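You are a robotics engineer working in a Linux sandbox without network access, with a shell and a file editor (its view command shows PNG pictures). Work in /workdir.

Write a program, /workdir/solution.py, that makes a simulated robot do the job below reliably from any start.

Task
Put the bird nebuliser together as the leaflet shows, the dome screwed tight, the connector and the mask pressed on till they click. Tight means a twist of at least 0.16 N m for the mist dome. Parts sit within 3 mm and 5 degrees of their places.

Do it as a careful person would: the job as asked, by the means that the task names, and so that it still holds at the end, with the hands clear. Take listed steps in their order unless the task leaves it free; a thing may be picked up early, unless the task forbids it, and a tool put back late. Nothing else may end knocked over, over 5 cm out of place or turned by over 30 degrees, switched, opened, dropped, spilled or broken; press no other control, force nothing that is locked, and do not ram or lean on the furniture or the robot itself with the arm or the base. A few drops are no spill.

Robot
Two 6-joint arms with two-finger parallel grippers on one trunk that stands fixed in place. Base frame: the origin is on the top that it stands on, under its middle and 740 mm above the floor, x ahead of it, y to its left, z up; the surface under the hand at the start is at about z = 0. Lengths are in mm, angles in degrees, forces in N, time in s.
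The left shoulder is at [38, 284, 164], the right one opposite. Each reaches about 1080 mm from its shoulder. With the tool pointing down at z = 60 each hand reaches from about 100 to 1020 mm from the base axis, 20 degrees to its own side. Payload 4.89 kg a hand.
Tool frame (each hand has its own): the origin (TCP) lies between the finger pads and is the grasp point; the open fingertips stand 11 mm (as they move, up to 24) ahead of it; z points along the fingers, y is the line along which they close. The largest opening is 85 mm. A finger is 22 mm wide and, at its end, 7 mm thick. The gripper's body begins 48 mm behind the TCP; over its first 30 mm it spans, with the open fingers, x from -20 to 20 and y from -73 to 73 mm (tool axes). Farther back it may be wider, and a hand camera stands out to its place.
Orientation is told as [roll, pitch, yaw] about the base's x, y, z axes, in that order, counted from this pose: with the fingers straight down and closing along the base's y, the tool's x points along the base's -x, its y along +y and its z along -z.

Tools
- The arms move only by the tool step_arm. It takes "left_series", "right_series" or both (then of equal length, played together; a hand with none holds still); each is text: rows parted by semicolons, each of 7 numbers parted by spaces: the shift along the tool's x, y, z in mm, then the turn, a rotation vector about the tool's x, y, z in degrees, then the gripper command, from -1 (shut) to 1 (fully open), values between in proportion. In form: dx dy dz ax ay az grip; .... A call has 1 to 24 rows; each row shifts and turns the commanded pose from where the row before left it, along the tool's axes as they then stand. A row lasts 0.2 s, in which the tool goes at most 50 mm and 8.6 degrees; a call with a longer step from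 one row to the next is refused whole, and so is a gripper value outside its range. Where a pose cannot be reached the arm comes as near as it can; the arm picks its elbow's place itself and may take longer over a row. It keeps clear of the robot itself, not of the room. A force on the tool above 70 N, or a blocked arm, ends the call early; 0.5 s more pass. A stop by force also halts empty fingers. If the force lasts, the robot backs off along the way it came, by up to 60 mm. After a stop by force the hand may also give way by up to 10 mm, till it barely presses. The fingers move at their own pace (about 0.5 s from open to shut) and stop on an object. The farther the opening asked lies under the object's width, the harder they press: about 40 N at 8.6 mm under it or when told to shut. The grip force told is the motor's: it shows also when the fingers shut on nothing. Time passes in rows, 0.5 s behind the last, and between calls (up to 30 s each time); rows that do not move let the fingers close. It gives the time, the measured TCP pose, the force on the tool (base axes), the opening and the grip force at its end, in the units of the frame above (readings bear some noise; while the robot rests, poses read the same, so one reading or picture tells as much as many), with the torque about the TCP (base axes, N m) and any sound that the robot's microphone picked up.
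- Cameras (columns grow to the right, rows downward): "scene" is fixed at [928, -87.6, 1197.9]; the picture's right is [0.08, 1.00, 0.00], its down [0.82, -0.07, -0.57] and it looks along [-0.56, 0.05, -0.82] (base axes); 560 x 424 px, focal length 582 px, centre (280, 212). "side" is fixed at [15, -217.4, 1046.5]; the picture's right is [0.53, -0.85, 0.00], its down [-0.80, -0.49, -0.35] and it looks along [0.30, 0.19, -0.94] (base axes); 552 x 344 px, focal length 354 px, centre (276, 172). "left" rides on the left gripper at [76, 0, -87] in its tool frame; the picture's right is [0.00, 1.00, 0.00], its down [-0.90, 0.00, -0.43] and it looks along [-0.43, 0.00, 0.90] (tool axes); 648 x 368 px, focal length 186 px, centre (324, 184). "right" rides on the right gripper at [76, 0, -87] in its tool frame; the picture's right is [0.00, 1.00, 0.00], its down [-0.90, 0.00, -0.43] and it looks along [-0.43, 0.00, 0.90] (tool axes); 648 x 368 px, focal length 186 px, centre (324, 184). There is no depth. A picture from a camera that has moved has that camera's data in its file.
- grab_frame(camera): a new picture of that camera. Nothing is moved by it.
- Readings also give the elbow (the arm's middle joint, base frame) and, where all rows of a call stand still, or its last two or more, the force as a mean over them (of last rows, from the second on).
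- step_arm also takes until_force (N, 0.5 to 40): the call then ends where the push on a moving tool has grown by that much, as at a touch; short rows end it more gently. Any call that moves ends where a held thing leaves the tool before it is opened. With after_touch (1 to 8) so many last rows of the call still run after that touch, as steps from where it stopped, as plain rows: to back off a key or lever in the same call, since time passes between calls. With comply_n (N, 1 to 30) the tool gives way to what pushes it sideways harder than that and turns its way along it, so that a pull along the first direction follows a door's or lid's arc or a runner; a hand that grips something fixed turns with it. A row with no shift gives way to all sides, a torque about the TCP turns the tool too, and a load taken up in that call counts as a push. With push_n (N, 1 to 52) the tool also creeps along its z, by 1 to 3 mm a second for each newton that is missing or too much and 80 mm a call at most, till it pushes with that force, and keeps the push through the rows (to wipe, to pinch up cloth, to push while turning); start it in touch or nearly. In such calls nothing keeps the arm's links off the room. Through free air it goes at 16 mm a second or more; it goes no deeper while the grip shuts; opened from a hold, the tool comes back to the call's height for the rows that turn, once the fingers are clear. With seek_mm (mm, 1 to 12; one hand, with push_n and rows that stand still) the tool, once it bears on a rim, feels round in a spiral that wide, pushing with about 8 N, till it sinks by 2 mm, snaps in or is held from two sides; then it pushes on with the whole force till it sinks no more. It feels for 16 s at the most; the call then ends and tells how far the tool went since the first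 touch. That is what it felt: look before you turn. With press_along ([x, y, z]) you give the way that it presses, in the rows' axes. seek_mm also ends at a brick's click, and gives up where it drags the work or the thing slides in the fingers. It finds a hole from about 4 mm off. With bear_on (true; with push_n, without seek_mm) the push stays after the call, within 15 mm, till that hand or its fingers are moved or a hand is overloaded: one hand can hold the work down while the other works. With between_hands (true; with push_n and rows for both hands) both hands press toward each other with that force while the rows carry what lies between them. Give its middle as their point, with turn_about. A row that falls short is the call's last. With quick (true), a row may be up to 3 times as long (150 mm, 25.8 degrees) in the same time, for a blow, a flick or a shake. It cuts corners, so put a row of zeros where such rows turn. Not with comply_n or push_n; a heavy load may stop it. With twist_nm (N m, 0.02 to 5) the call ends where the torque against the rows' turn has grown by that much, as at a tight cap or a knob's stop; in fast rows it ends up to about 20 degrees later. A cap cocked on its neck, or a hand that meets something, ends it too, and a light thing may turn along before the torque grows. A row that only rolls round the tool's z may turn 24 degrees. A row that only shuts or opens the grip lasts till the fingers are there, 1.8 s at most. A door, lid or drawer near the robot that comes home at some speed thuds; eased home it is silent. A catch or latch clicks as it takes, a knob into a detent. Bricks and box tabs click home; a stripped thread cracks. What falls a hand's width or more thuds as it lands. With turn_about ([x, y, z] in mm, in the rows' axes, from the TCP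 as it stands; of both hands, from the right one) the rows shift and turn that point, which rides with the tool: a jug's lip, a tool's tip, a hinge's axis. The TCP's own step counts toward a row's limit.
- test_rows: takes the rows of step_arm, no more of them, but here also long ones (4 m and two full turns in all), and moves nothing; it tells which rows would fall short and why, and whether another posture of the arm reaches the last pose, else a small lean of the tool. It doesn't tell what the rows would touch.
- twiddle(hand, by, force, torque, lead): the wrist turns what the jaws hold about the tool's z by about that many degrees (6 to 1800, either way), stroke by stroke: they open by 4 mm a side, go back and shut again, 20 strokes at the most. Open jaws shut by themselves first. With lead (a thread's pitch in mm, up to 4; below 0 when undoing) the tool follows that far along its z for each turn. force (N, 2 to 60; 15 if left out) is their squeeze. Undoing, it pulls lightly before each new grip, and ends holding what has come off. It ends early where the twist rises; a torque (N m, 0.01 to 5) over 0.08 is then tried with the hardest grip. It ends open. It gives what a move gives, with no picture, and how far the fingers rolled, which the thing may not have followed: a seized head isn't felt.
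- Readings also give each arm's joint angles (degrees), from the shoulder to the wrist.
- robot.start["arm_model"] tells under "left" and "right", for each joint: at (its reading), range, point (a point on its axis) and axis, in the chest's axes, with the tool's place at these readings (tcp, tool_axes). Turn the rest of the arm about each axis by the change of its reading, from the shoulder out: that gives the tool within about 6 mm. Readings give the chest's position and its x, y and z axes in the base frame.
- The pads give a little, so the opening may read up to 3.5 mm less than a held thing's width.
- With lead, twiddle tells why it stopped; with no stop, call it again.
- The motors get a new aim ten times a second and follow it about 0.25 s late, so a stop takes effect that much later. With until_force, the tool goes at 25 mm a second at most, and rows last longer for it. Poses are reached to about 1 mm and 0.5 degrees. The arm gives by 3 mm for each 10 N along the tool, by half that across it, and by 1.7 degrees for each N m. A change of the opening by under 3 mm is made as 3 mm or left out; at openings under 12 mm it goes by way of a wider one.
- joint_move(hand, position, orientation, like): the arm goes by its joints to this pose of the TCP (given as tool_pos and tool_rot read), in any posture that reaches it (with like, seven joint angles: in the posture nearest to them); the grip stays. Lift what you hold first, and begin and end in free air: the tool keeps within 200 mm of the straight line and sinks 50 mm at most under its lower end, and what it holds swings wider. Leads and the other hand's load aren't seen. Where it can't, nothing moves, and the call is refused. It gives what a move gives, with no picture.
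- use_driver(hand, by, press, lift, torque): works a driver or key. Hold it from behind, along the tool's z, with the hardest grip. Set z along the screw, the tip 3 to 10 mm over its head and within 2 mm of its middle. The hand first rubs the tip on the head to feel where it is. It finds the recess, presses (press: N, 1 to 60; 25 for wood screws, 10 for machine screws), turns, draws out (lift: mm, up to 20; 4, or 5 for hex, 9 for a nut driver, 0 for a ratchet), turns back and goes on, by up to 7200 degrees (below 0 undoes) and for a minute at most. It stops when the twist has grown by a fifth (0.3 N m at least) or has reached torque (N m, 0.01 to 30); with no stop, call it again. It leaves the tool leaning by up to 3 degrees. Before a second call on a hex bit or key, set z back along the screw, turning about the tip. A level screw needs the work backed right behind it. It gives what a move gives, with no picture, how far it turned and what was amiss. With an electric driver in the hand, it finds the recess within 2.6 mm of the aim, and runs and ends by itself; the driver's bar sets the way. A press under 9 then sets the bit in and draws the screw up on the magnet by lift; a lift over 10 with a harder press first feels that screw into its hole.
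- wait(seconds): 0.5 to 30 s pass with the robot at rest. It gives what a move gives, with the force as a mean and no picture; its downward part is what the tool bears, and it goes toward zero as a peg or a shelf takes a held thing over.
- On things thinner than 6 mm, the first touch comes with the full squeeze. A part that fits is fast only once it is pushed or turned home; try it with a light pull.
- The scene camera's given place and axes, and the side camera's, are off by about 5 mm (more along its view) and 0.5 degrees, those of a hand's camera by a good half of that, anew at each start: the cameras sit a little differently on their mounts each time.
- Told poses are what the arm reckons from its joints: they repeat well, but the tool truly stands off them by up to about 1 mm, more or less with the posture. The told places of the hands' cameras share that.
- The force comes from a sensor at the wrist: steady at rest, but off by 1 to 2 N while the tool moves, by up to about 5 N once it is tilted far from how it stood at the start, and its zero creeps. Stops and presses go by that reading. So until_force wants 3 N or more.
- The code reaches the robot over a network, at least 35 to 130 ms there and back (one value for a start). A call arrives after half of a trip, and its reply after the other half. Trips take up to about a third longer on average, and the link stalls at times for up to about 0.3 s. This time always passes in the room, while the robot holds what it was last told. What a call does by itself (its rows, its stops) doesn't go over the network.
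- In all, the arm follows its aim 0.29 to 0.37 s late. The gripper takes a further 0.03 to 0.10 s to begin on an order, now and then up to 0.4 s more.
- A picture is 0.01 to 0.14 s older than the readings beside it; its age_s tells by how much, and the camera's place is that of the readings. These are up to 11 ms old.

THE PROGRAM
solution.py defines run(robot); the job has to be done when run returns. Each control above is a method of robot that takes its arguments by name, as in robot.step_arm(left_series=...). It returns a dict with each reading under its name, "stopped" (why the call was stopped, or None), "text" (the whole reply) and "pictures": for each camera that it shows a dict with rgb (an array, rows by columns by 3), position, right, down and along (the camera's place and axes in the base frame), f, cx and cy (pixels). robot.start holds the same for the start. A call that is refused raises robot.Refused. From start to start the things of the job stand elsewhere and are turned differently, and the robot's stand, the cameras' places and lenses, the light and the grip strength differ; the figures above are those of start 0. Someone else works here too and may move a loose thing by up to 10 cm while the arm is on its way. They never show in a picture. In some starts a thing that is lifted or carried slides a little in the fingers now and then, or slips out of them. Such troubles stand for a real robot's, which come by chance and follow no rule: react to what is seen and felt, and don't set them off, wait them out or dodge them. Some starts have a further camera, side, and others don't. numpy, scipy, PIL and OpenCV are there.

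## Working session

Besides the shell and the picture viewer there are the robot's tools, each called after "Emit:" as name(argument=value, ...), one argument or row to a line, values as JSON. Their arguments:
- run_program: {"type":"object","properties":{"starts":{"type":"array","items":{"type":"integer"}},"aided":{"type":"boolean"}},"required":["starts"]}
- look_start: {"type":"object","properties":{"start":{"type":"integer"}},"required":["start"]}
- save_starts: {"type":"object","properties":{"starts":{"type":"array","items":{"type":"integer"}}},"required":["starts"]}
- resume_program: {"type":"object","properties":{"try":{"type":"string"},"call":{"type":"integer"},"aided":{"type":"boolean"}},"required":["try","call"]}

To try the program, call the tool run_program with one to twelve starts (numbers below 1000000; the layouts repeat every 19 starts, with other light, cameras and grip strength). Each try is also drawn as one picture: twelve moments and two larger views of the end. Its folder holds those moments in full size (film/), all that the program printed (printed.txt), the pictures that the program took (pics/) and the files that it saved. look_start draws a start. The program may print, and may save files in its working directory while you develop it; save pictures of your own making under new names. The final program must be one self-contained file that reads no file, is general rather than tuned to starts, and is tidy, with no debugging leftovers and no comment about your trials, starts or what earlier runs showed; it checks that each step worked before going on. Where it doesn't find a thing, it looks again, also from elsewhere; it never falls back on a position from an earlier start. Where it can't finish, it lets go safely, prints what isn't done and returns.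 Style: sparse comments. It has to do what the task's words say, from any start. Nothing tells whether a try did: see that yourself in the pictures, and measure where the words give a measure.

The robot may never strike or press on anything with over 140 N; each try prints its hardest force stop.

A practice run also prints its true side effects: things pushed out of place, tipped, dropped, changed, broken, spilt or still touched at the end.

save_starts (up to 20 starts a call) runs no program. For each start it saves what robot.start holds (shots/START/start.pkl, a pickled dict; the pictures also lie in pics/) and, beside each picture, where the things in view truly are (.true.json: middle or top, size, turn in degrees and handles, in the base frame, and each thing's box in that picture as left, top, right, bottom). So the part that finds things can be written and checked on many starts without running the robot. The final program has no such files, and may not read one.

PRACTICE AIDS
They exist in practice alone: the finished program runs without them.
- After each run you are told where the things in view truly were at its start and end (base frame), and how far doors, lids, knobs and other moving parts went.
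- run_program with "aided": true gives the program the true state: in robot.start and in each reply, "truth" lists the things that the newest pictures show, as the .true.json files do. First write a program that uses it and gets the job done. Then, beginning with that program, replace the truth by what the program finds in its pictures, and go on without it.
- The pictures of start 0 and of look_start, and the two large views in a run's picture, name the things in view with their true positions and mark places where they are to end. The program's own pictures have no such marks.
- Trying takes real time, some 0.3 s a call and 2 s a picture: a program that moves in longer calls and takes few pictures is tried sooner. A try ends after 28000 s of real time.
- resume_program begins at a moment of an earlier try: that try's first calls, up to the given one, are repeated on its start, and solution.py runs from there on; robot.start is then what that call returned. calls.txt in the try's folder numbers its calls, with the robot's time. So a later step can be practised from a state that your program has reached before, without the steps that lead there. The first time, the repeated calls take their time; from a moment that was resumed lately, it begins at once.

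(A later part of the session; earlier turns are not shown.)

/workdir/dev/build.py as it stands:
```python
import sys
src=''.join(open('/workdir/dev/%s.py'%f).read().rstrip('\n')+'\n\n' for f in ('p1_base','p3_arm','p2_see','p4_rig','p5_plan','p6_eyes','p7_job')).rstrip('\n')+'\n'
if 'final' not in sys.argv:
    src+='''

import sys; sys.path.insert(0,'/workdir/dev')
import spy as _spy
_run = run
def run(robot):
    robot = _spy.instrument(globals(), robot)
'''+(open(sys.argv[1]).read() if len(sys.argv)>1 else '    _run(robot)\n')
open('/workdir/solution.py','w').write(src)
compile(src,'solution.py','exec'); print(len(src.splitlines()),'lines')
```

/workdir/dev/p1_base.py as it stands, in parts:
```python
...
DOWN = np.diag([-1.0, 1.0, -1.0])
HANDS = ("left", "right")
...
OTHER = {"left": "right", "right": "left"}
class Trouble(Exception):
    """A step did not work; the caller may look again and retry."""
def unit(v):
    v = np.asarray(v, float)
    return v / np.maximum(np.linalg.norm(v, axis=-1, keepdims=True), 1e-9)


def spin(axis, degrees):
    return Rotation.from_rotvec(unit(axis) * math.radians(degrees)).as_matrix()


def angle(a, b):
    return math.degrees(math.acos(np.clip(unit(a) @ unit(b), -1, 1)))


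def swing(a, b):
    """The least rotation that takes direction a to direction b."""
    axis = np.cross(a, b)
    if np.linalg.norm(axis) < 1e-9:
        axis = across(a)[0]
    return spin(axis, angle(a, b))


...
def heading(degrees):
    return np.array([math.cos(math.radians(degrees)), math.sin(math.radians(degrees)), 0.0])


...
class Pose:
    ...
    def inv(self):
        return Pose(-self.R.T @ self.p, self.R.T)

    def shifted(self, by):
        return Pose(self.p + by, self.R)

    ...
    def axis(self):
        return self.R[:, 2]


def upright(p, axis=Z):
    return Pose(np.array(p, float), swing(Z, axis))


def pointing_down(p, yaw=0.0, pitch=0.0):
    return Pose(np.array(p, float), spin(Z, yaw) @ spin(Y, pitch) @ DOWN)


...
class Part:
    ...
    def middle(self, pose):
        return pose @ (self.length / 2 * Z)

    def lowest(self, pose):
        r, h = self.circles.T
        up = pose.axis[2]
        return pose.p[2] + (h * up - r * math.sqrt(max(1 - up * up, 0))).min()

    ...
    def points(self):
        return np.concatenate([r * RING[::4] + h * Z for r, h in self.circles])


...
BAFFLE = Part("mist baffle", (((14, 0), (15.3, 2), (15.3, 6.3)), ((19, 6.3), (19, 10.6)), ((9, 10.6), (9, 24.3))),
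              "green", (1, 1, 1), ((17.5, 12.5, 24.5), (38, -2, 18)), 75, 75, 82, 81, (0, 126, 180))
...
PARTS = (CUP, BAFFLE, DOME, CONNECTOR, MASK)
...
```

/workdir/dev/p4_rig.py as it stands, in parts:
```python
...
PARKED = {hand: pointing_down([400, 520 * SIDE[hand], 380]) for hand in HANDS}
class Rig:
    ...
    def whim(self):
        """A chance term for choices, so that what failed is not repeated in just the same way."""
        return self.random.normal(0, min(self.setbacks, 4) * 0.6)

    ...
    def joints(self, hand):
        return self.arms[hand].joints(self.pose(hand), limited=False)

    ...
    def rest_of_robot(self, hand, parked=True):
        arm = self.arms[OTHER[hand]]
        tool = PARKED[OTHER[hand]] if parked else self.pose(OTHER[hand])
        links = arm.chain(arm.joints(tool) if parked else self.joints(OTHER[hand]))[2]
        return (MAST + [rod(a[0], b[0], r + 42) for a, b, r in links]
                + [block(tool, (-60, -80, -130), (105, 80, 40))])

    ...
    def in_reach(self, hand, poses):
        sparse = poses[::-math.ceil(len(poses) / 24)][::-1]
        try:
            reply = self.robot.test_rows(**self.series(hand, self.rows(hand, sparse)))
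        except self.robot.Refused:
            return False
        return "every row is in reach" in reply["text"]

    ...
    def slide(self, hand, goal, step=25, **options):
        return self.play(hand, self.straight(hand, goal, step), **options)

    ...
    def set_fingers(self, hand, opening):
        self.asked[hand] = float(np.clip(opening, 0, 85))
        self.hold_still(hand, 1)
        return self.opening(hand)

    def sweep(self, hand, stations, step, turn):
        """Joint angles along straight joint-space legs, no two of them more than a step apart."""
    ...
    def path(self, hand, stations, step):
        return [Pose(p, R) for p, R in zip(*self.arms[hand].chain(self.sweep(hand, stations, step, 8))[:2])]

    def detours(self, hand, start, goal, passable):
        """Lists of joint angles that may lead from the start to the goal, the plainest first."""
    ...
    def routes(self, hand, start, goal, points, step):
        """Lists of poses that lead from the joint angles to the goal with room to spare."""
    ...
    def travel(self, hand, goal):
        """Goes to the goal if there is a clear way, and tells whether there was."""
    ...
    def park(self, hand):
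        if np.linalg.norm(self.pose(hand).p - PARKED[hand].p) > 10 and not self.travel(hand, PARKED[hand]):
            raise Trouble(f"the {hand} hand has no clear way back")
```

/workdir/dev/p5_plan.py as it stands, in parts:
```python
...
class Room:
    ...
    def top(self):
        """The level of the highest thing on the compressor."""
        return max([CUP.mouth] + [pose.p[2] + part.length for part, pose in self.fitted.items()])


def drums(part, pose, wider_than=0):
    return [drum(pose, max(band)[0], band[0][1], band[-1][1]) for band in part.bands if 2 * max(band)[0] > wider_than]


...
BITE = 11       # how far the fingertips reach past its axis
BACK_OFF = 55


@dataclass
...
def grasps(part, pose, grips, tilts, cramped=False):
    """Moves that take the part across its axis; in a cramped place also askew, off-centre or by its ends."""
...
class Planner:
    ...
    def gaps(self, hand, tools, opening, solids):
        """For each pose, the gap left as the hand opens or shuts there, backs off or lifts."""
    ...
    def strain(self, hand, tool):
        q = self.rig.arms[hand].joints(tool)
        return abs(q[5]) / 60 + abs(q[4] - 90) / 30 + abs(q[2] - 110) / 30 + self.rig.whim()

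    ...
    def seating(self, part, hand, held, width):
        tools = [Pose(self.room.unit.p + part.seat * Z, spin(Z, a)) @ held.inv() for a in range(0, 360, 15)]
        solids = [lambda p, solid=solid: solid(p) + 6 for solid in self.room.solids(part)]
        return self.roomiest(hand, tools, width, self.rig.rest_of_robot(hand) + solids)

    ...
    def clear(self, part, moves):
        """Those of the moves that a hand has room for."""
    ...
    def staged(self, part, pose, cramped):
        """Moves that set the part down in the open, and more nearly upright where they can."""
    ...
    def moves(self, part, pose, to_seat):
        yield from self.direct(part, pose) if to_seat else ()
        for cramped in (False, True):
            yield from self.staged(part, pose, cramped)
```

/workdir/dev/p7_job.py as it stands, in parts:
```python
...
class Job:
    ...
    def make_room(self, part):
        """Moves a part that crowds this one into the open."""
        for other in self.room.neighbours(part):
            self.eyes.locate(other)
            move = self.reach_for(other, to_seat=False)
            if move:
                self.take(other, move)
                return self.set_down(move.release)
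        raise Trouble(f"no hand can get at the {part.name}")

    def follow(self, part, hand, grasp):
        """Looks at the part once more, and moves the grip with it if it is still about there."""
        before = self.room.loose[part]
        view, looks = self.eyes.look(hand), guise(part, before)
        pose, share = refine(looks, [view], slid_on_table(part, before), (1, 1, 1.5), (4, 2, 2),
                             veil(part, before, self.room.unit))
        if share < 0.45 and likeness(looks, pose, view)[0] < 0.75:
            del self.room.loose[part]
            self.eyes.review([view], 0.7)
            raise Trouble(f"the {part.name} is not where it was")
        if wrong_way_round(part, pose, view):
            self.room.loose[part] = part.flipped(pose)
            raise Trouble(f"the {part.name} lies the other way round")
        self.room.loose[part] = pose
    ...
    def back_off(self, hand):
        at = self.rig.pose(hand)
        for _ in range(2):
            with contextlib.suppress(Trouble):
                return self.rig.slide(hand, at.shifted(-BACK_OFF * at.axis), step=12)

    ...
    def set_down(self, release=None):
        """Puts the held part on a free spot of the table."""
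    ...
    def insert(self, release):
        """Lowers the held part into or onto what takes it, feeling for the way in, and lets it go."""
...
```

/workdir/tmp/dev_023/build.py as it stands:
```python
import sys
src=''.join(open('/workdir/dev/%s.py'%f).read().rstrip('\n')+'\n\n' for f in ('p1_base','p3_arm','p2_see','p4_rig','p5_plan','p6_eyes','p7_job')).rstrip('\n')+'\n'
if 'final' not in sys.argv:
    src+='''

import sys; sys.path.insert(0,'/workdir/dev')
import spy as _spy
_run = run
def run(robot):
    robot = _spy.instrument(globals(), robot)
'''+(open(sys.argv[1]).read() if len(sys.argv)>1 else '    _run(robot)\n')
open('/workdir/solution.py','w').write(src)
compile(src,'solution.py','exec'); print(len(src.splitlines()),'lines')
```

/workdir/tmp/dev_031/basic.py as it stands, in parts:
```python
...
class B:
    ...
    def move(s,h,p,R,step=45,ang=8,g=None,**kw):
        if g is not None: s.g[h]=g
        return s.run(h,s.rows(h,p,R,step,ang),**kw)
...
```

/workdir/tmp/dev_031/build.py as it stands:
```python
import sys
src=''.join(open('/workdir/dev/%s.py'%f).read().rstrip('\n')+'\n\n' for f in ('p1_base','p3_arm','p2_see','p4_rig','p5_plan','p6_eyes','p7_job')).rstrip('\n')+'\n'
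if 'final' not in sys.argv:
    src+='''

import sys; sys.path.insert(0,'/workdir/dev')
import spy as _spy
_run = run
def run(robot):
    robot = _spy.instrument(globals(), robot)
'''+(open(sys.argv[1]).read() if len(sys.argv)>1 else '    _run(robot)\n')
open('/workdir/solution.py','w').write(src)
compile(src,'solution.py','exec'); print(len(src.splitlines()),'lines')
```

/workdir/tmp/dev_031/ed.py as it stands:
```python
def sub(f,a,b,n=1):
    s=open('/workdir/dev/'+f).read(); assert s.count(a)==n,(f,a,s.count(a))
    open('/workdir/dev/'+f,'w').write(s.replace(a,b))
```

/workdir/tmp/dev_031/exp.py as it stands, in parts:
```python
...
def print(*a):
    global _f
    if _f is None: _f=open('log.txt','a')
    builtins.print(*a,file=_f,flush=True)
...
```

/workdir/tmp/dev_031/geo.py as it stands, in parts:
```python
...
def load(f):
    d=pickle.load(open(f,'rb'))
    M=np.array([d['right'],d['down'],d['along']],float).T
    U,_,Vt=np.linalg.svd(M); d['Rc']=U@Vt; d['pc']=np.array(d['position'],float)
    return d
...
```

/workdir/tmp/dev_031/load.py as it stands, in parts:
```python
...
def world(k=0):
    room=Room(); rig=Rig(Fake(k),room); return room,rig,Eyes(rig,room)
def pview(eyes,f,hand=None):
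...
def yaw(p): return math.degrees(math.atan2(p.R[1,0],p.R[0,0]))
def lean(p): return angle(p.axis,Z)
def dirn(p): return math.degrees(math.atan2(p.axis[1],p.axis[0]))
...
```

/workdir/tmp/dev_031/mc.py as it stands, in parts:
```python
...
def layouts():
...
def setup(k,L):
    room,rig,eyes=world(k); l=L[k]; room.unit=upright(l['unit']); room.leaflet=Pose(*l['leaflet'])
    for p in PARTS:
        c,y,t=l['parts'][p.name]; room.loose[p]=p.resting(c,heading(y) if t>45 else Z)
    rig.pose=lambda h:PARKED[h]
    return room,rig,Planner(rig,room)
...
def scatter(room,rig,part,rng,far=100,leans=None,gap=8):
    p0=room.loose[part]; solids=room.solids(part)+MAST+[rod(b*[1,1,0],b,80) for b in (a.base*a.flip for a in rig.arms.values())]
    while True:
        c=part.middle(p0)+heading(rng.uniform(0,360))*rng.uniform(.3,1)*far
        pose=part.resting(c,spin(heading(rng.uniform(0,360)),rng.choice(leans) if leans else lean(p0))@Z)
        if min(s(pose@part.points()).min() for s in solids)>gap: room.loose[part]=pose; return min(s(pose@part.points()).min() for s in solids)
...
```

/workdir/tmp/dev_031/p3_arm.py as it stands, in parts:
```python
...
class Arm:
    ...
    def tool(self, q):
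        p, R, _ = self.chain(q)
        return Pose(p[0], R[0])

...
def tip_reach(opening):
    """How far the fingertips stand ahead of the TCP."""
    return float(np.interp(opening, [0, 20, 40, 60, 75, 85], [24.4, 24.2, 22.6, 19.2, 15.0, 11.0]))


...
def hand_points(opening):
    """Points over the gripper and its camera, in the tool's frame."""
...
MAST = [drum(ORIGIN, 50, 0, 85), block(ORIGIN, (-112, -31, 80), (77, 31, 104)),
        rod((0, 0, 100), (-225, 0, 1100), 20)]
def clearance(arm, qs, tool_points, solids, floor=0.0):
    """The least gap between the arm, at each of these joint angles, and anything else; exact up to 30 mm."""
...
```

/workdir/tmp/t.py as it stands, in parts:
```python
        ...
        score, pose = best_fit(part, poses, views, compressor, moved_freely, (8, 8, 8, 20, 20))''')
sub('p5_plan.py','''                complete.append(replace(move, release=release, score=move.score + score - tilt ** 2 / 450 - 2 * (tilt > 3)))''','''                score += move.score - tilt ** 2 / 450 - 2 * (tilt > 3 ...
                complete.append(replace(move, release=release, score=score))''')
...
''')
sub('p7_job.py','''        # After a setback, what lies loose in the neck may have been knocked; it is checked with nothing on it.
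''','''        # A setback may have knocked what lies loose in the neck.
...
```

```bash
cd /workdir; cat > tmp/why111.py <<'E'
exec(open('/workdir/dev/load.py').read())
room,rig,eyes=world(16)
v=pview(eyes,'runs/033_start111/v026.pkl')
print(room.unit.p,yaw(room.unit),room.leaflet.p, {p.name:p.middle(q) for p,q in room.loose.items()})
pl=Planner(rig,room); hand='right'; arm=rig.arms[hand]
pose=room.loose[BAFFLE]; tool=rig.pose(hand); held=tool.inv()@pose
sc,rel=pl.seating(BAFFLE,hand,held,17.5); print(rel.p, Rotation.from_matrix(rel.R@DOWN).as_euler('xyz',degrees=True))
del room.loose[BAFFLE]
goal=rel.shifted((room.top()+16-BAFFLE.seat)*Z)
start=arm.joints(tool.shifted(55*Z)); end=arm.joints(goal); print(start,end)
pts=np.concatenate([hand_points(17.8),held@BAFFLE.points()])
rig.pose=lambda h:PARKED[h]
solids=rig.rest_of_robot(hand,parked=False)+room.solids()
print('tight',clearance(arm,[start,end],pts,solids))
for st in itertools.islice(rig.detours(hand,start,end,lambda s:True),6):
    qs=rig.sweep(hand,st,16,7); c=clearance(arm,qs,pts,solids); print([arm.tool(q).p.round() for q in st]); print(' ',c.round(0))
    i=c.argmin(); print('  worst',arm.tool(qs[i]).p,[round(float(clearance(arm,qs[i],pts,[s])[0])) for s in solids], clearance(arm,qs[i],pts,[]))
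E
python3 tmp/why111.py
```

```text
[228.1    9.3    0.25] 0.8172561341124983 [370.    31.23  -0.  ] {'mist dome': array([ 266.31, -191.  ,   29.4 ]), 'ribbed connector': array([252.65, 387.82,  14.9 ]), 'beak mask': array([ 318.  , -315.65,   29.5 ]), 'mist baffle': array([107.75, -48.58,  12.15])}
[228.07   9.75 112.15] [-0.    0.1  58.93]
[ 61.83  -6.8  136.8  129.97  90.1  -73.07] [ 51.76   1.59 121.01 122.49  90.01  -7.17]
tight [16.08 16.25]
[array([107., -48.,  92.]), array([228.,  10., 135.])]
  [17. 16. 22. 22. 25. 25. 14.  6.  9. 13. 16.]
  worst [193.11  -2.71 124.06] [87, 75, 87, 87, 87, 87, 87, 87, 87, 87, 87, 87, 87, 87, 87, 87, 37, 22, 87, 87, 87, 87, 87, 87, 87, 87, 87, 6] [87.16]
[array([107., -48.,  92.]), array([107., -49., 135.]), array([228.,  10., 135.]), array([228.,  10., 135.])]
  [17. 17. 17. 24. 31. 39. 49. 45. 35. 26. 19. 18. 17. 16. 16.]
  worst [228.07   9.75 135.4 ] [99, 99, 99, 99, 99, 99, 99, 99, 99, 99, 99, 99, 99, 99, 99, 99, 48, 33, 99, 99, 99, 99, 99, 99, 99, 99, 99, 16] [98.5]
[array([107., -48.,  92.]), array([107., -49., 185.]), array([228.,  10., 185.]), array([228.,  10., 135.])]
  [ 17.  17.  17.  19.  27.  37.  50. 109. 112. 112. 112. 112. 112. 112. 112. 112. 112. 112.  54.  41.  29.  16.]
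  worst [228.07   9.75 135.4 ] [99, 99, 99, 99, 99, 99, 99, 99, 99, 99, 99, 99, 99, 99, 99, 99, 48, 33, 99, 99, 99, 99, 99, 99, 99, 99, 99, 16] [98.5]
[array([107., -48.,  92.]), array([107., -49., 245.]), array([228.,  10., 245.]), array([228.,  10., 135.])]
  [ 17.  17.  17.  20.  29.  39. 103. 106. 109. 111. 112. 112. 112. 112. 112. 112. 112. 112. 112. 112. 112. 112. 112. 112. 112. 112.  56.  43.  29.  16.]
  worst [228.07   9.75 135.4 ] [99, 99, 99, 99, 99, 99, 99, 99, 99, 99, 99, 99, 99, 99, 99, 99, 48, 33, 99, 99, 99, 99, 99, 99, 99, 99, 99, 16] [98.5]
[array([107., -48.,  92.]), array([107., -49., 335.]), array([228.,  10., 335.]), array([228.,  10., 135.])]
  [ 17.  18.  19.  23.  31.  41.  53. 110. 112. 112. 109. 108. 109. 111. 112. 112. 112. 112. 112. 112. 112. 112. 112. 112. 112. 112. 112. 112. 112. 112. 112. 112. 112. 112. 112. 112. 112. 112.  57.
  43.  29.  16.]
  worst [228.07   9.75 135.4 ] [99, 99, 99, 99, 99, 99, 99, 99, 99, 99, 99, 99, 99, 99, 99, 99, 48, 33, 99, 99, 99, 99, 99, 99, 99, 99, 99, 16] [98.5]
[array([107., -48.,  92.]), array([107., -49., 400.]), array([228.,  10., 400.]), array([228.,  10., 135.])]
  [ 17.  18.  20.  24.  32.  41.  52. 112. 110. 105. 101.  99.  98.  98.  99. 100. 102. 106. 109. 112. 112. 112. 112. 112. 112. 112. 112. 112. 112. 112. 112. 112. 112. 112. 112. 112. 112. 112. 112.
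 112. 112. 112. 112. 112. 112. 112. 112.  57.  43.  30.  16.]
  worst [228.07   9.75 135.4 ] [99, 99, 99, 99, 99, 99, 99, 99, 99, 99, 99, 99, 99, 99, 99, 99, 48, 33, 99, 99, 99, 99, 99, 99, 99, 99, 99, 16] [98.5]
```

```bash
cd /workdir; nproc; (for s in 1 2 3 4; do timeout 550 python3 dev/mc.py drop $s > tmp/mcdrop$s.txt 2>&1 & done; wait); cat tmp/mcdrop[1-4].txt | wc -l; grep -h -E "NO GRIP|LOOP|NOWAY" tmp/mcdrop[1-4].txt
```

```text
2
380
1 ffle [417. 131.  14.] lean 126 dir -88 gap 12 NO GRIP
14 ffle [450.  50.  12.] lean 180 dir 90 gap 45 lS w38 s16 t20/34 v126 3.6s | lS w38 s16 t45/56 v119 6.2s NOWAY | rD w18 s16 t0/0 v34 0.9s
17 mask [ 83. -22.  22.] lean 74 dir -96 gap 16 NO GRIP
1 dome [238.  60.  28.] lean 122 dir -72 gap 2 NO GRIP
6 ctor [141.  51.  15.] lean 90 dir -82 gap 12 NO GRIP
9 ffle [159. -73.  12.] lean 180 dir 90 gap 37 rS w38 s16 t20/34 v126 3.7s | rS w38 s16 t45/56 v119 5.2s NOWAY | rD w18 s16 t0/0 v34 0.7s
12 ffle [436. -28.  12.] lean 180 dir 90 gap 5 rS w38 s16 t0/54 v144 2.8s | rS w38 s16 t45/56 v119 7.9s NOWAY | rD w18 s16 t0/0 v34 1.0s
16 ffle [ 40. -80.  14.] lean 126 dir -150 gap 20 NO GRIP
0 ffle [237.  -8.  14.] lean 126 dir 65 gap 15 NO GRIP
9 ffle [197.   6.  14.] lean 126 dir -135 gap 3 NO GRIP
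18 ffle [ 369. -132.   14.] lean 126 dir 121 gap 20 lS w38 s16 t5/5 v98 2.3s | lS w38 s16 t5/5 v88 2.4s | lS w38 s16 t5/5 v88 2.5s | lS w38 s16 t5/5 v88 2.4s | LOOP
10 ffle [436. -17.  12.] lean 180 dir 90 gap 31 lS w38 s16 t0/54 v144 2.6s | lS w38 s16 t45/56 v119 5.6s NOWAY | lD w18 s16 t0/0 v34 0.8s
14 ffle [439.  85.  14.] lean 126 dir 175 gap 37 rS w38 s16 t5/5 v88 2.6s | lS w38 s16 t45/56 v119 5.9s NOWAY | rD w18 s16 t0/0 v34 0.9s
15  cup [414. 118.  16.] lean 0 dir 0 gap 9 NO GRIP
```

```bash
cd /workdir; for d in runs/030_start*; do if grep -q "Stopped" $d/printed.txt; then echo == $d; cat $d/printed.txt | cut -c1-120 | uniq -c; grep -E "identify|reach_for|test_rows|NO WAY|!!!" $d/log.txt | tail -14 | cut -c1-260; fi; done
```

```text
== runs/030_start85
      1 Trying again: the medicine cup is not where it was.
      1 Trying again: stopped in row 5 (left hand): the held thing left the tool.
      1 Trying again: the held thing left the tool.
      5 Trying again: no hand can get at the medicine cup.
      1 Stopped: no hand can get at the medicine cup.
      1 Not fitted: medicine cup, mist baffle, mist dome, ribbed connector, beak mask
    identify t dome 0.47 [134.6  210.22  29.4 ] lean 90.0 dir -98 TRUE [79.0, -130.0, 29.0] tilt 90 yaw -123.0 z [0.0, 57.0] (0.9s)
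    identify k mask 0.44 [317.29 340.22  22.34] lean 74.5 dir -37 TRUE [446.0, -315.0, 30.0] tilt 0 yaw 164.0 z [0.0, 59.0] (1.6s)
    reach_for NONE (0.4s)
    identify ne cup 0.93 [171.65 434.97  19.  ] lean 90.0 dir 75 TRUE [172.0, 435.0, 19.0] tilt 90 yaw 165.0 z [-7.0, 45.0] (0.3s)
    identify baffle 0.00 None TRUE [287.0, -238.0, 13.0] tilt 0 yaw 120.0 z [0.0, 25.0] (0.0s)
    identify t dome 0.48 [145.37 271.5   28.06] lean 122.0 dir 88 TRUE [79.0, -130.0, 29.0] tilt 90 yaw -123.0 z [0.0, 57.0] (0.8s)
    identify k mask 0.52 [294.26 190.44  29.5 ] lean 0.0 dir 0 TRUE [446.0, -315.0, 30.0] tilt 0 yaw 164.0 z [0.0, 59.0] (1.1s)
    reach_for NONE (0.3s)
    identify ne cup 0.94 [171.08 435.33  19.  ] lean 90.0 dir 75 TRUE [172.0, 435.0, 19.0] tilt 90 yaw 167.0 z [-7.0, 45.0] (0.3s)
    identify baffle 0.00 None TRUE [287.0, -238.0, 13.0] tilt 0 yaw 120.0 z [0.0, 25.0] (0.0s)
    identify t dome 0.00 None TRUE [79.0, -130.0, 29.0] tilt 90 yaw -123.0 z [0.0, 57.0] (0.1s)
    identify nector 0.00 None TRUE [132.0, 218.0, 15.0] tilt 90 yaw 5.0 z [0.0, 30.0] (0.0s)
    identify k mask 0.45 [290.13 193.29  29.5 ] lean 0.0 dir 0 TRUE [446.0, -315.0, 30.0] tilt 0 yaw 164.0 z [0.0, 59.0] (1.1s)
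    reach_for NONE (0.3s)
== runs/030_start87
      1 Trying again: stopped in row 7 (left hand): the held thing left the tool.
      1 Trying again: stopped in row 3 (left hand): the held thing left the tool.
      1 Trying again: the medicine cup is not where it was.
      1 Trying again: the held thing left the tool.
      1 Trying again: stopped in row 6 (right hand): the held thing left the tool.
      1 The medicine cup is in place.
      1 Trying again: the held thing left the tool.
      1 Trying again: the mist baffle has left its grip.
      1 Trying again: the held thing left the tool.
      1 The mist baffle is in place.
      1 Trying again: the held thing left the tool.
      1 The mist dome is in place.
      5 Trying again: no hand can get at the ribbed connector.
      1 Stopped: no hand can get at the ribbed connector.
      1 Not fitted: ribbed connector, beak mask
    identify k mask 0.43 [269.12 232.2   22.34] lean 74.5 dir -100 TRUE [290.0, -22.0, 30.0] tilt 0 yaw -20.0 z [0.0, 59.0] (0.8s)
    reach_for NONE (0.2s)
    identify nector 0.92 [150.44 372.16  14.9 ] lean 90.0 dir -83 TRUE [150.0, 372.0, 15.0] tilt 90 yaw 7.0 z [-7.0, 36.0] (0.3s)
    identify k mask 0.38 [590.12 537.97  29.5 ] lean 0.0 dir 0 TRUE [290.0, -22.0, 30.0] tilt 0 yaw -20.0 z [0.0, 59.0] (0.8s)
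    reach_for NONE (0.3s)
    identify nector 0.91 [150.34 371.85  14.9 ] lean 90.0 dir -83 TRUE [150.0, 372.0, 15.0] tilt 90 yaw 7.0 z [-7.0, 36.0] (0.2s)
    identify k mask 0.43 [247.91 231.6   22.34] lean 74.5 dir -86 TRUE [290.0, -22.0, 30.0] tilt 0 yaw -20.0 z [0.0, 59.0] (1.0s)
    reach_for NONE (0.3s)
    identify nector 0.93 [150.49 371.75  14.9 ] lean 90.0 dir -83 TRUE [150.0, 372.0, 15.0] tilt 90 yaw 7.0 z [-7.0, 36.0] (0.3s)
    identify k mask 0.47 [269.59 231.99  22.34] lean 74.5 dir -88 TRUE [290.0, -22.0, 30.0] tilt 0 yaw -20.0 z [0.0, 59.0] (1.0s)
    reach_for NONE (0.3s)
    identify nector 0.93 [150.45 371.78  14.9 ] lean 90.0 dir -83 TRUE [150.0, 372.0, 15.0] tilt 90 yaw 7.0 z [-7.0, 36.0] (0.2s)
    identify k mask 0.49 [268.17 231.68  22.34] lean 74.5 dir -85 TRUE [290.0, -22.0, 30.0] tilt 0 yaw -20.0 z [0.0, 59.0] (0.8s)
    reach_for NONE (0.3s)
== runs/030_start93
      1 The medicine cup is in place.
      1 Trying again: the mist baffle is not where it was.
      1 Trying again: the held thing left the tool.
      1 The mist baffle is in place.
      1 The mist dome is in place.
      1 Trying again: the fingers missed the ribbed connector.
      3 Trying again: the held thing left the tool.
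      5 Trying again: the ribbed connector is not to be seen.
      1 Stopped: the ribbed connector is not to be seen.
      1 Not fitted: ribbed connector, beak mask
    identify nector 0.00 None TRUE [906.0, 1480.0, -725.0] tilt 90 yaw 147.0 z [-746.0, -704.0] (0.0s)
    identify nector 0.00 None TRUE [906.0, 1480.0, -725.0] tilt 90 yaw 147.0 z [-746.0, -704.0] (0.0s)
    identify nector 0.00 None TRUE [906.0, 1480.0, -725.0] tilt 90 yaw 147.0 z [-746.0, -704.0] (0.1s)
    identify nector 0.00 None TRUE [906.0, 1480.0, -725.0] tilt 90 yaw 147.0 z [-746.0, -704.0] (0.0s)
    identify nector 0.00 None TRUE [906.0, 1480.0, -725.0] tilt 90 yaw 147.0 z [-746.0, -704.0] (0.1s)
    identify nector 0.00 None TRUE [906.0, 1480.0, -725.0] tilt 90 yaw 147.0 z [-746.0, -704.0] (0.0s)
    identify nector 0.00 None TRUE [906.0, 1480.0, -725.0] tilt 90 yaw 147.0 z [-746.0, -704.0] (0.0s)
    identify nector 0.00 None TRUE [906.0, 1480.0, -725.0] tilt 90 yaw 147.0 z [-746.0, -704.0] (0.1s)
    identify nector 0.00 None TRUE [906.0, 1480.0, -725.0] tilt 90 yaw 147.0 z [-746.0, -704.0] (0.0s)
    identify nector 0.00 None TRUE [906.0, 1480.0, -725.0] tilt 90 yaw 147.0 z [-746.0, -704.0] (0.1s)
    identify nector 0.00 None TRUE [906.0, 1480.0, -725.0] tilt 90 yaw 147.0 z [-746.0, -704.0] (0.0s)
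    identify nector 0.00 None TRUE [906.0, 1480.0, -725.0] tilt 90 yaw 147.0 z [-746.0, -704.0] (0.0s)
    identify nector 0.00 None TRUE [906.0, 1480.0, -725.0] tilt 90 yaw 147.0 z [-746.0, -704.0] (0.1s)
    identify nector 0.00 None TRUE [906.0, 1480.0, -725.0] tilt 90 yaw 147.0 z [-746.0, -704.0] (0.0s)
```

```bash
cd /workdir; cat > tmp/zone.py <<'E'
exec(open('/workdir/dev/mc.py').read().split("if __name__")[0])
L=layouts(); room,rig,pl=setup(0,L); room.loose={}; room.unit=None; room.leaflet=Pose(np.array([480.,0,0]),np.eye(3))
arm=rig.arms['left']; print(arm.low,arm.high,arm.base)
dirs=[-Z]+[spin(heading(a),t)@-Z for t in (20,40,55) for a in range(0,360,30)]
Rs=[swing(-Z,d)@spin(Z,y)@DOWN for d in dirs for y in range(0,360,45)]
pts=hand_points(0)
print('     '+' '.join('%7d'%y for y in range(560,0,-40)))
for x in range(260,-100,-30):
    row=[]
    for y in range(560,0,-40):
        cell=[]
        for hand in HANDS:
            a=rig.arms[hand]; qs=[a.joints(Pose(np.array([x,y,12.])-24*R[:,2],R)) for R in Rs]; qs=[q for q in qs if q is not None]
            cell.append(int((clearance(a,np.array(qs),pts,rig.rest_of_robot(hand)+room.solids(),0)>2).sum()) if qs else 0)
        row.append('%3d/%-3d'%tuple(cell))
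    print('%4d '%x+' '.join(row))
E
python3 tmp/zone.py
```

```text
[-167.  -92.    5.  -63.   12. -172.] [167. 109. 161. 270. 168. 172.] [  59.9 -420.   164. ]
         560     520     480     440     400     360     320     280     240     200     160     120      80      40
 260 110/0    97/0    85/22   85/27   83/22   83/15   90/11  114/20  118/38  131/69  140/117 162/145 170/169 185/183
 230  93/0    78/8    73/7    59/12   57/9    70/2    77/4    88/5   115/16  130/42  139/92  155/131 171/153 175/175
 200  80/0    62/8    44/0    35/0    32/3    46/0    58/0    80/0    92/3   119/25  132/70  147/111 166/145 160/154
 170  66/0    43/0    24/0     1/0     1/0    25/0    41/0    68/0    86/0   116/15  117/67  125/100 136/115 136/135
 140  54/0    28/0     0/0     0/0     0/0     0/0    24/0    54/0    83/0   106/11  114/54  109/90  103/95  107/100
 110  43/0     0/0     0/0     0/0     0/0     0/0     0/0    41/0    74/0    85/18  109/41   95/66   72/58   63/55 
  80  32/0     0/0     0/0     0/0     0/0     0/0     0/0    35/0    67/1    83/20   96/27   82/48   54/39   32/33 
  50  31/0     0/0     0/0     0/0     0/0     0/0     0/0    33/2    62/14   88/20   92/30   68/35   30/29    9/8  
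  20  35/0     0/0     0/0     0/0     0/0     0/0     0/0    35/0    75/9    70/20   90/29   65/33   26/9     0/0  
 -10  43/0    11/0     0/0     0/0     0/0     0/0    19/0    52/6    66/7    82/20   90/22   56/32   21/2     0/0  
 -40  52/0    20/0     5/0     0/0     0/0    10/0    35/0    56/17   72/27   93/20   99/14   60/22   21/0     0/0  
 -70  47/0    22/0    17/0     5/0    17/0    26/2    58/18   78/20   94/13  108/7   104/7    73/15   51/7    11/0  
```

```bash
cd /workdir; cp -r dev tmp/dev_032; python3 - <<'E'
import sys; sys.path.insert(0,'dev')
from ed import sub
sub('p5_plan.py','''BACK_OFF = 55
''','''BACK_OFF = 55
STROKE = 70     # how far a wedged part is pushed at a time
''')
sub('p5_plan.py','''            yield from self.staged(part, pose, cramped)
''','''            yield from self.staged(part, pose, cramped)

    def pushes(self, part, pose):
        """Strokes of the shut fingers that slide the part toward the open, as (hand, from, to); the best first."""
        points, fingers, found = pose @ part.points(), hand_points(0), []
        foot = part.middle(pose) * [1, 1, 0] + (part.lowest(pose) + 5) * Z
        for bearing in range(0, 360, 15):
            way = heading(bearing)
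            lane = points + np.linspace(0, STROKE, 8)[:, None, None] * way
            free = np.min([solid(lane).min(1) for solid in self.room.solids(part) + MAST], axis=0)
            if free.min() < min(free[0], 3) - 1:
                continue
            for turn, pitch in itertools.product(range(0, 360, 90), (0, -20, 20)):
                tool = pointing_down(foot, bearing + turn, pitch)
                tool = tool.shifted(-tip_reach(0) * tool.axis + 11 * abs(tool.R[2, 0]) * Z)
                while min(solid(tool @ fingers).min() for solid in drums(part, pose)) < 7:
                    tool = tool.shifted(-3 * way)
                tools = [tool.shifted(far * way) for far in np.linspace(0, STROKE + 7, 4)]
                for hand in HANDS:
                    gap = self.gaps(hand, tools, 0, self.rig.rest_of_robot(hand) + self.room.solids(part)).min()
                    if gap > 3 and self.gaps(hand, tools[:1], 0, drums(part, pose))[0] > 3:
                        score = min(free[-1], 60) / 3 + min(gap, 12) - abs(pitch) / 10 - self.strain(hand, tool)
                        found.append((score, hand, tool, tools[-1]))
        return [option[1:] for option in sorted(found, key=lambda option: -option[0])]
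''')
sub('p7_job.py','''                return self.set_down(move.release)
        raise Trouble(f"no hand can get at the {part.name}")
''','''                return self.set_down(move.release)
        self.push_out(part)

    def push_out(self, part):
        """Slides a part that no grip can get at some way along the table."""
        rig = self.rig
        for hand, start, end in self.planner.pushes(part, self.room.loose[part])[:10]:
            rig.park(OTHER[hand])
            rig.set_fingers(hand, 0)
            if rig.travel(hand, start.shifted(-BACK_OFF * start.axis)) and rig.in_reach(hand, [start, end]):
                if not rig.slide(hand, start, step=5, until_force=6):
                    rig.slide(hand, end, step=5, until_force=7)
                    self.room.loose[part] = self.room.loose[part].shifted((rig.pose(hand).p - start.p) * [1, 1, 0])
                return self.back_off(hand)
        raise Trouble(f"no hand can get at the {part.name}")
''')
E
cat > tmp/mcpush.py <<'E'
exec(open('/workdir/dev/mc.py').read().split("if __name__")[0])
L=layouts(); rng=np.random.default_rng(int(sys.argv[1])); t0=time.time(); n=bad=0
def graspable(pl,part,pose):
    for cramped in (False,True):
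        tilts = (0, -20, 20, -45, 45) if abs(pose.axis[2]) > 0.95 or cramped else range(-55, 56, 10)
        ms=list(grasps(part,pose,part.grips,tilts,cramped))
        if ms and pl.clear(part,ms): return True
    return False
while time.time()-t0<float(sys.argv[2]):
    k=rng.integers(19); room,rig,pl=setup(k,L); i=rng.integers(5); part=PARTS[i]
    for p in PARTS[:i]: room.loose.pop(p); room.fitted[p]=upright(room.unit.p+p.seat*Z)
    for p in PARTS[i+1:]: room.loose.pop(p)
    while True:
        room.loose[part]=upright(room.unit.p+rng.normal(0,50,3)); g=scatter(room,rig,part,rng,200,part.rests,0)
        if g<25: break
    n+=1; pose=room.loose[part]
    if graspable(pl,part,pose): continue
    out=[]
    for _ in range(4):
        t=time.time(); ps=pl.pushes(part,room.loose[part])
        for j,(hand,a,b) in enumerate(ps[:10]):
            arm=rig.arms[hand]
            if next(rig.routes(hand,arm.joints(PARKED[hand]),a.shifted(-BACK_OFF*a.axis),hand_points(0),45),None): break
        else: out.append('NO PUSH %d'%len(ps)); break
        w=unit(b.p-a.p); room.loose[part]=room.loose[part].shifted(w*STROKE)
        out.append('%s%s n%d way %.0f tilt %.0f %.1fs'%(hand[0],'*'*j,len(ps),math.degrees(math.atan2(w[1],w[0])),angle(a.axis,-Z),time.time()-t))
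        if graspable(pl,part,room.loose[part]): break
    else: out.append('LOOP')
    print(k,part.name[-4:],(part.middle(pose)).round(),'unit',room.unit.p[:2],'lean %.0f dir %.0f gap %.0f'%(lean(pose),dirn(pose),g),' | '.join(out),flush=True)
print('samples',n)
E
(for s in 1 2; do OMP_NUM_THREADS=1 python3 tmp/mcpush.py $s 240 > tmp/mcp$s.txt 2>&1 & done; wait); cat tmp/mcp[12].txt
```

```text
14 dome [421.  25.  28.] unit [328.  60.] lean 122 dir -103 gap 4 l n30 way 60 tilt 20 2.0s
1 ffle [240.  70.  14.] unit [328.  60.] lean 126 dir -67 gap 11 r n22 way -90 tilt 0 1.5s | r n80 way -75 tilt 0 2.0s
11 ctor [66. 16. 28.] unit [228.  60.] lean 180 dir 90 gap 3 NO PUSH 0
1 ffle [285. 198.  14.] unit [328.  60.] lean 126 dir -172 gap 15 l n8 way -165 tilt 0 1.6s
13 mask [ 89. -16.  22.] unit [228. -40.] lean 75 dir 74 gap 18 r n4 way -90 tilt 20 1.4s
9  cup [358. 154.  19.] unit [278.  10.] lean 90 dir 85 gap 0 NO PUSH 0
9 dome [85. 32. 28.] unit [278.  10.] lean 122 dir 131 gap 11 r n16 way 105 tilt 20 2.2s
3 dome [289. -24.  29.] unit [278.  60.] lean 90 dir 12 gap 1 l n4 way 0 tilt 20 1.6s
17 ffle [213. -72.  14.] unit [228.  10.] lean 126 dir 174 gap 0 r n6 way -15 tilt 20 1.4s
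17  cup [80. 11. 19.] unit [228.  10.] lean 90 dir 93 gap 13 NO PUSH 0
7 ffle [ 232. -113.   14.] unit [278. -40.] lean 126 dir 160 gap 3 NO PUSH 0
17 ctor [ 63. -42.  28.] unit [228.  10.] lean 0 dir 0 gap 11 NO PUSH 0
0 mask [255.  64.  22.] unit [328. -40.] lean 74 dir 56 gap 0 r n12 way 90 tilt 20 1.8s
10 ffle [235.  72.  14.] unit [328.  10.] lean 126 dir -130 gap 15 r n32 way 105 tilt 20 1.8s
4 ffle [505. -83.  14.] unit [328.  10.] lean 126 dir 103 gap 1 r n3 way -75 tilt 20 1.3s
15 mask [269. 182.  22.] unit [328.  60.] lean 74 dir 34 gap 2 NO PUSH 0
4 ffle [253. 129.  14.] unit [328.  10.] lean 126 dir -153 gap 3 r n14 way -150 tilt 0 1.9s
16 ffle [37. 56. 14.] unit [228.  10.] lean 126 dir -152 gap 3 NO PUSH 0
8 ffle [503.  50.  14.] unit [328.  60.] lean 126 dir 85 gap 1 r n4 way 90 tilt 20 1.4s | l n6 way 90 tilt 20 1.3s | l n12 way 90 tilt 20 1.4s
17 ffle [323.  43.  14.] unit [228.  10.] lean 126 dir 111 gap 19 r n38 way -90 tilt 0 0.9s
9 mask [411. -96.  22.] unit [278.  10.] lean 74 dir -168 gap 7 r n2 way -15 tilt 20 2.0s
6 ffle [150.  32.  12.] unit [228.  10.] lean 180 dir 90 gap 0 NO PUSH 0
8 ctor [65. -7. 28.] unit [328.  60.] lean 0 dir 0 gap 1 NO PUSH 0
16 dome [267. 148.  28.] unit [228.  10.] lean 122 dir -13 gap 6 r n9 way 150 tilt 0 2.1s
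3  cup [71. -7. 19.] unit [278.  60.] lean 90 dir -94 gap 4 NO PUSH 0
12 mask [224. 181.  22.] unit [328. 110.] lean 75 dir -70 gap 8 l n13 way -120 tilt 0 2.8s
4 ffle [248.  40.  14.] unit [328.  10.] lean 126 dir -107 gap 2 r n16 way -90 tilt 20 1.7s | r n24 way -90 tilt 20 1.8s
9 mask [196.  -4.  22.] unit [278.  10.] lean 74 dir -104 gap 1 r n4 way -90 tilt 20 3.0s
11 dome [134.  71.  28.] unit [228.  60.] lean 122 dir 100 gap 3 l n10 way -90 tilt 0 2.2s
samples 601
6 ffle [311.  12.  14.] unit [228.  10.] lean 126 dir 117 gap 8 r n16 way -90 tilt 20 1.5s
6 dome [ 90. -16.  29.] unit [228.  10.] lean 90 dir -132 gap 15 r n6 way -90 tilt 20 1.2s
12 ffle [171. 403.  14.] unit [328. 110.] lean 126 dir -77 gap 12 NO PUSH 0
5 ffle [235.  11.  14.] unit [328.  60.] lean 126 dir -90 gap 15 r n67 way -90 tilt 0 1.9s
15 ffle [422. 136.  14.] unit [328.  60.] lean 126 dir -62 gap 16 l n63 way 75 tilt 20 1.7s
13 ffle [315. -58.  14.] unit [228. -40.] lean 126 dir -66 gap 9 l n16 way -90 tilt 0 1.7s
4 mask [431.  70.  22.] unit [328.  10.] lean 74 dir -124 gap 4 NO PUSH 0
17 ctor [57. 31. 28.] unit [228.  10.] lean 0 dir 0 gap 0 NO PUSH 0
13 ffle [186.  80.  14.] unit [228. -40.] lean 126 dir -143 gap 1 NO PUSH 0
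0 ffle [469. -12.  14.] unit [328. -40.] lean 126 dir 72 gap 7 l n10 way 90 tilt 20 0.9s
13 ffle [-65. -42.  12.] unit [228. -40.] lean 180 dir 90 gap 9 NO PUSH 0
2 ffle [420. -17.  14.] unit [328. -40.] lean 126 dir 46 gap 14 r n16 way -90 tilt 0 0.8s | l n38 way -105 tilt 0 1.2s
17 ffle [323.  76.  14.] unit [228.  10.] lean 126 dir 94 gap 18 r n47 way 90 tilt 0 1.0s
6 ffle [315.  72.  14.] unit [228.  10.] lean 126 dir -84 gap 9 r n24 way 90 tilt 0 1.6s
6 ctor [68. 16. 15.] unit [228.  10.] lean 90 dir -101 gap 2 NO PUSH 0
17 ffle [306.  34.  14.] unit [228.  10.] lean 126 dir 123 gap 3 l n4 way 90 tilt 20 1.0s | l n6 way 90 tilt 20 1.0s
7 dome [367.  10.  28.] unit [278. -40.] lean 122 dir 120 gap 2 l n14 way 90 tilt 0 1.6s
1 dome [422. 146.  28.] unit [328.  60.] lean 122 dir 100 gap 4 l n4 way -90 tilt 0 0.4s | l n2 way 90 tilt 0 0.2s | l n4 way -90 tilt 0 0.4s | l n2 way 90 tilt 0 0.2s | LOOP
11  cup [73. 14. 16.] unit [228.  60.] lean 0 dir 0 gap 5 NO PUSH 0
2 dome [232.  42.  28.] unit [328. -40.] lean 122 dir 81 gap 9 l n53 way -120 tilt 20 2.2s
3 dome [90.  9. 28.] unit [278.  60.] lean 122 dir 65 gap 1 r n8 way -90 tilt 20 2.1s
2 dome [433.  31.  28.] unit [328. -40.] lean 122 dir 93 gap 19 r n64 way 90 tilt 0 1.0s
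samples 640
```

```bash
cd /workdir; python3 - <<'E'
import sys,re; sys.path.insert(0,'dev')
from ed import sub
s=open('dev/p5_plan.py').read()
s=s.replace("STROKE = 70     # how far a wedged part is pushed at a time\n","")
s=s[:s.index("    def pushes(")]+'''    def lanes(self, part, pose):
        """Bearings and lengths along which the part can slide, each with a score for the room at its end."""
        solids = self.room.solids(part) + MAST
        for bearing, length in itertools.product(range(0, 360, 15), (60, 130)):
            lane = pose @ part.points() + np.linspace(0, length, 10)[:, None, None] * heading(bearing)
            free = np.min([solid(lane).min(1) for solid in solids], axis=0)
            if free.min() > min(free[0], 3) - 2:
                yield bearing, length, min(free[-1], 60) / 3 - length / 25 + self.rig.whim()

    def pushes(self, part, pose):
        """Strokes of the shut fingers that slide the part toward the open, as (hand, from, to); the best first."""
        foot, own = part.middle(pose) * [1, 1, 0] + (part.lowest(pose) + 11) * Z, drums(part, pose)
        solids = {hand: self.rig.rest_of_robot(hand) + self.room.solids(part) for hand in HANDS}
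        options = [(score - abs(pitch) / 8 - abs(aside) / 3, bearing, length, turn, pitch, aside)
                   for bearing, length, score in self.lanes(part, pose) for turn in range(0, 360, 90)
                   for pitch in (0, -20, 20, -40, 40) for aside in (0, -9, 9)]
        for _, bearing, length, turn, pitch, aside in sorted(options, reverse=True):
            tool = pointing_down(foot + aside * heading(bearing + 90), bearing + turn, pitch)
            tool = tool.shifted(-tip_reach(0) * tool.axis)
            while min(solid(tool @ hand_points(0)).min() for solid in own) < 8:
                tool = tool.shifted(-4 * heading(bearing))
            tools = [tool.shifted(far * heading(bearing)) for far in np.linspace(0, length + 8, 5)]
            for hand in HANDS:
                if (self.gaps(hand, tools[:1], 0, solids[hand] + own)[0] > 4
                        and self.gaps(hand, tools[1:], 0, solids[hand]).min() > 4):
                    yield hand, tool, tools[-1]
'''
open('dev/p5_plan.py','w').write(s)
sub('p7_job.py',"in self.planner.pushes(part, self.room.loose[part])[:10]:","in itertools.islice(self.planner.pushes(part, self.room.loose[part]), 10):")
s=open('tmp/mcpush.py').read()
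s=s.replace("ps=pl.pushes(part,room.loose[part])\n        for j,(hand,a,b) in enumerate(ps[:10]):","ps=pl.pushes(part,room.loose[part]); j=-1\n        for j,(hand,a,b) in enumerate(itertools.islice(ps,10)):")
s=s.replace("'NO PUSH %d'%len(ps)","'NO PUSH %d %.1fs'%(j,time.time()-t)").replace("w*STROKE","b.p-a.p-8*w").replace("len(ps),math","np.linalg.norm(b.p-a.p),math")
open('tmp/mcpush.py','w').write(s)
E
(for s in 1 2; do OMP_NUM_THREADS=1 python3 tmp/mcpush.py $s 300 > tmp/mcp$s.txt 2>&1 & done; wait); cat tmp/mcp[12].txt
```

```text
14 dome [421.  25.  28.] unit [328.  60.] lean 122 dir -103 gap 4 l n138 way -90 tilt 0 0.1s
1 ffle [240.  70.  14.] unit [328.  60.] lean 126 dir -67 gap 11 l n138 way -90 tilt 0 1.1s
11 ctor [66. 16. 28.] unit [228.  60.] lean 180 dir 90 gap 3 NO PUSH -1 9.4s
1 ffle [285. 198.  14.] unit [328.  60.] lean 126 dir -172 gap 15 l n138 way -165 tilt 0 0.5s
13 mask [ 89. -16.  22.] unit [228. -40.] lean 75 dir 74 gap 18 l n138 way 90 tilt 20 0.5s
9  cup [358. 154.  19.] unit [278.  10.] lean 90 dir 85 gap 0 NO PUSH -1 3.8s
9 dome [85. 32. 28.] unit [278.  10.] lean 122 dir 131 gap 11 l n138 way -75 tilt 40 1.3s
3 dome [289. -24.  29.] unit [278.  60.] lean 90 dir 12 gap 1 l n68 way -15 tilt 0 6.7s
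17 ffle [213. -72.  14.] unit [228.  10.] lean 126 dir 174 gap 0 l n138 way 180 tilt 0 1.8s
17  cup [80. 11. 19.] unit [228.  10.] lean 90 dir 93 gap 13 l n138 way -90 tilt 20 1.1s
7 ffle [ 232. -113.   14.] unit [278. -40.] lean 126 dir 160 gap 3 r n138 way 180 tilt 0 1.8s
17 ctor [ 63. -42.  28.] unit [228.  10.] lean 0 dir 0 gap 11 r n68 way -150 tilt 20 10.9s
0 mask [255.  64.  22.] unit [328. -40.] lean 74 dir 56 gap 0 l n138 way 90 tilt 20 1.1s
10 ffle [235.  72.  14.] unit [328.  10.] lean 126 dir -130 gap 15 l n138 way 90 tilt 0 0.7s
4 ffle [505. -83.  14.] unit [328.  10.] lean 126 dir 103 gap 1 l n138 way -90 tilt 20 4.6s
15 mask [269. 182.  22.] unit [328.  60.] lean 74 dir 34 gap 2 l n138 way -165 tilt 0 2.3s
4 ffle [253. 129.  14.] unit [328.  10.] lean 126 dir -153 gap 3 l n68 way 90 tilt 20 0.6s
16 ffle [37. 56. 14.] unit [228.  10.] lean 126 dir -152 gap 3 NO PUSH -1 9.2s
8 ffle [503.  50.  14.] unit [328.  60.] lean 126 dir 85 gap 1 l n138 way -105 tilt 0 3.8s
17 ffle [323.  43.  14.] unit [228.  10.] lean 126 dir 111 gap 19 l n138 way -90 tilt 0 0.1s
9 mask [411. -96.  22.] unit [278.  10.] lean 74 dir -168 gap 7 r n137 way -15 tilt 20 9.6s
6 ffle [150.  32.  12.] unit [228.  10.] lean 180 dir 90 gap 0 l n138 way -90 tilt 0 3.1s
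8 ctor [65. -7. 28.] unit [328.  60.] lean 0 dir 0 gap 1 NO PUSH -1 9.8s
16 dome [267. 148.  28.] unit [228.  10.] lean 122 dir -13 gap 6 l n138 way 150 tilt 20 0.6s
3  cup [71. -7. 19.] unit [278.  60.] lean 90 dir -94 gap 4 NO PUSH -1 6.8s
12 mask [224. 181.  22.] unit [328. 110.] lean 75 dir -70 gap 8 l n138 way -120 tilt 0 0.7s
4 ffle [248.  40.  14.] unit [328.  10.] lean 126 dir -107 gap 2 l n138 way 105 tilt 20 4.8s
9 mask [196.  -4.  22.] unit [278.  10.] lean 74 dir -104 gap 1 l n138 way -90 tilt 0 0.2s
11 dome [134.  71.  28.] unit [228.  60.] lean 122 dir 100 gap 3 l n138 way -90 tilt 0 0.4s
samples 593
6 ffle [311.  12.  14.] unit [228.  10.] lean 126 dir 117 gap 8 l n138 way -90 tilt 0 0.1s
6 dome [ 90. -16.  29.] unit [228.  10.] lean 90 dir -132 gap 15 l n138 way -90 tilt 20 0.4s
12 ffle [171. 403.  14.] unit [328. 110.] lean 126 dir -77 gap 12 l n68 way -90 tilt 40 7.5s | l n68 way -105 tilt 40 2.7s
5 ffle [235.  11.  14.] unit [328.  60.] lean 126 dir -90 gap 15 l n138 way -60 tilt 0 0.7s
15 ffle [422. 136.  14.] unit [328.  60.] lean 126 dir -62 gap 16 l n138 way 105 tilt 0 0.1s
13 ffle [315. -58.  14.] unit [228. -40.] lean 126 dir -66 gap 9 l n138 way -90 tilt 0 0.1s
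4 mask [431.  70.  22.] unit [328.  10.] lean 74 dir -124 gap 4 l n68 way -90 tilt 0 0.4s
17 ctor [57. 31. 28.] unit [228.  10.] lean 0 dir 0 gap 0 NO PUSH -1 9.2s
13 ffle [186.  80.  14.] unit [228. -40.] lean 126 dir -143 gap 1 l n68 way 180 tilt 0 6.5s
0 ffle [469. -12.  14.] unit [328. -40.] lean 126 dir 72 gap 7 l n138 way 105 tilt 0 0.4s
13 ffle [-65. -42.  12.] unit [228. -40.] lean 180 dir 90 gap 9 NO PUSH -1 11.6s
2 ffle [420. -17.  14.] unit [328. -40.] lean 126 dir 46 gap 14 l n138 way -90 tilt 0 0.1s
17 ffle [323.  76.  14.] unit [228.  10.] lean 126 dir 94 gap 18 l n138 way 105 tilt 0 0.1s
6 ffle [315.  72.  14.] unit [228.  10.] lean 126 dir -84 gap 9 l n138 way 90 tilt 0 0.1s
6 ctor [68. 16. 15.] unit [228.  10.] lean 90 dir -101 gap 2 NO PUSH -1 7.7s
17 ffle [306.  34.  14.] unit [228.  10.] lean 126 dir 123 gap 3 l n138 way -90 tilt 20 0.1s
7 dome [367.  10.  28.] unit [278. -40.] lean 122 dir 120 gap 2 l n138 way 90 tilt 0 0.1s
1 dome [422. 146.  28.] unit [328.  60.] lean 122 dir 100 gap 4 l n68 way 90 tilt 0 0.5s
11  cup [73. 14. 16.] unit [228.  60.] lean 0 dir 0 gap 5 NO PUSH -1 7.1s
2 dome [232.  42.  28.] unit [328. -40.] lean 122 dir 81 gap 9 l n138 way 90 tilt 0 0.8s
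3 dome [90.  9. 28.] unit [278.  60.] lean 122 dir 65 gap 1 l n138 way -90 tilt 20 0.5s
2 dome [433.  31.  28.] unit [328. -40.] lean 122 dir 93 gap 19 l n138 way 105 tilt 0 0.1s
samples 681
```

```bash
cd /workdir; cat > tmp/resume.py <<'E'
    robot.start['pictures']={h:robot.r.grab_frame(camera=h)['pictures'][h] for h in HANDS}
    robot.start.setdefault('chest position',[-0.1,0,164.])
    _run(robot)
E
python3 dev/build.py tmp/resume.py; grep -n "" runs/033_start111/calls.txt | sed -n 126,136p
```

```text
1740 lines
126:126 133.4 s step_arm
127:127 133.5 s test_rows
128:128 135.7 s step_arm
129:129 136.8 s step_arm
130:130 138.4 s step_arm
131:131 138.5 s test_rows
132:132 142.6 s step_arm
133:133 143.6 s wait
134:134 143.7 s grab_frame
135:135 143.7 s test_rows
136:136 146.0 s step_arm
```

Emit:
resume_program(
  try="033_start111",
  call=132,
)

```text
start 111: the program ran to its end; ended at 712 s after 375 calls; force stops 0; side effects: none; picture: runs/035_start111/film.png
truly, at the start (base frame, mm): medicine cup middle [284.0, -96.0, 16.0], turned 90.0 degrees; mist baffle middle [109.0, -48.0, 13.0], turned -110.0 degrees; mist dome middle [264.0, -190.0, 29.0], turned 107.0 degrees; ribbed connector middle [253.0, 389.0, 15.0], turned 14.0 degrees; beak mask middle [317.0, -314.0, 30.0], turned 52.0 degrees; leaflet middle [470.0, 31.0, 133.0], turned -91.0 degrees
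truly, at the end (base frame, mm): medicine cup middle [229.0, 10.0, 66.0], turned 60.0 degrees; mist baffle middle [229.0, 11.0, 88.0], turned 134.0 degrees; mist dome middle [228.0, 10.0, 91.0], turned -134.0 degrees; ribbed connector middle [228.0, 10.0, 140.0], turned 116.0 degrees; beak mask middle [228.0, 10.0, 181.0], turned 101.0 degrees
The medicine cup is in place.
The mist baffle is in place.
The mist dome is in place.
The ribbed connector is in place.
The beak mask is in place.
```

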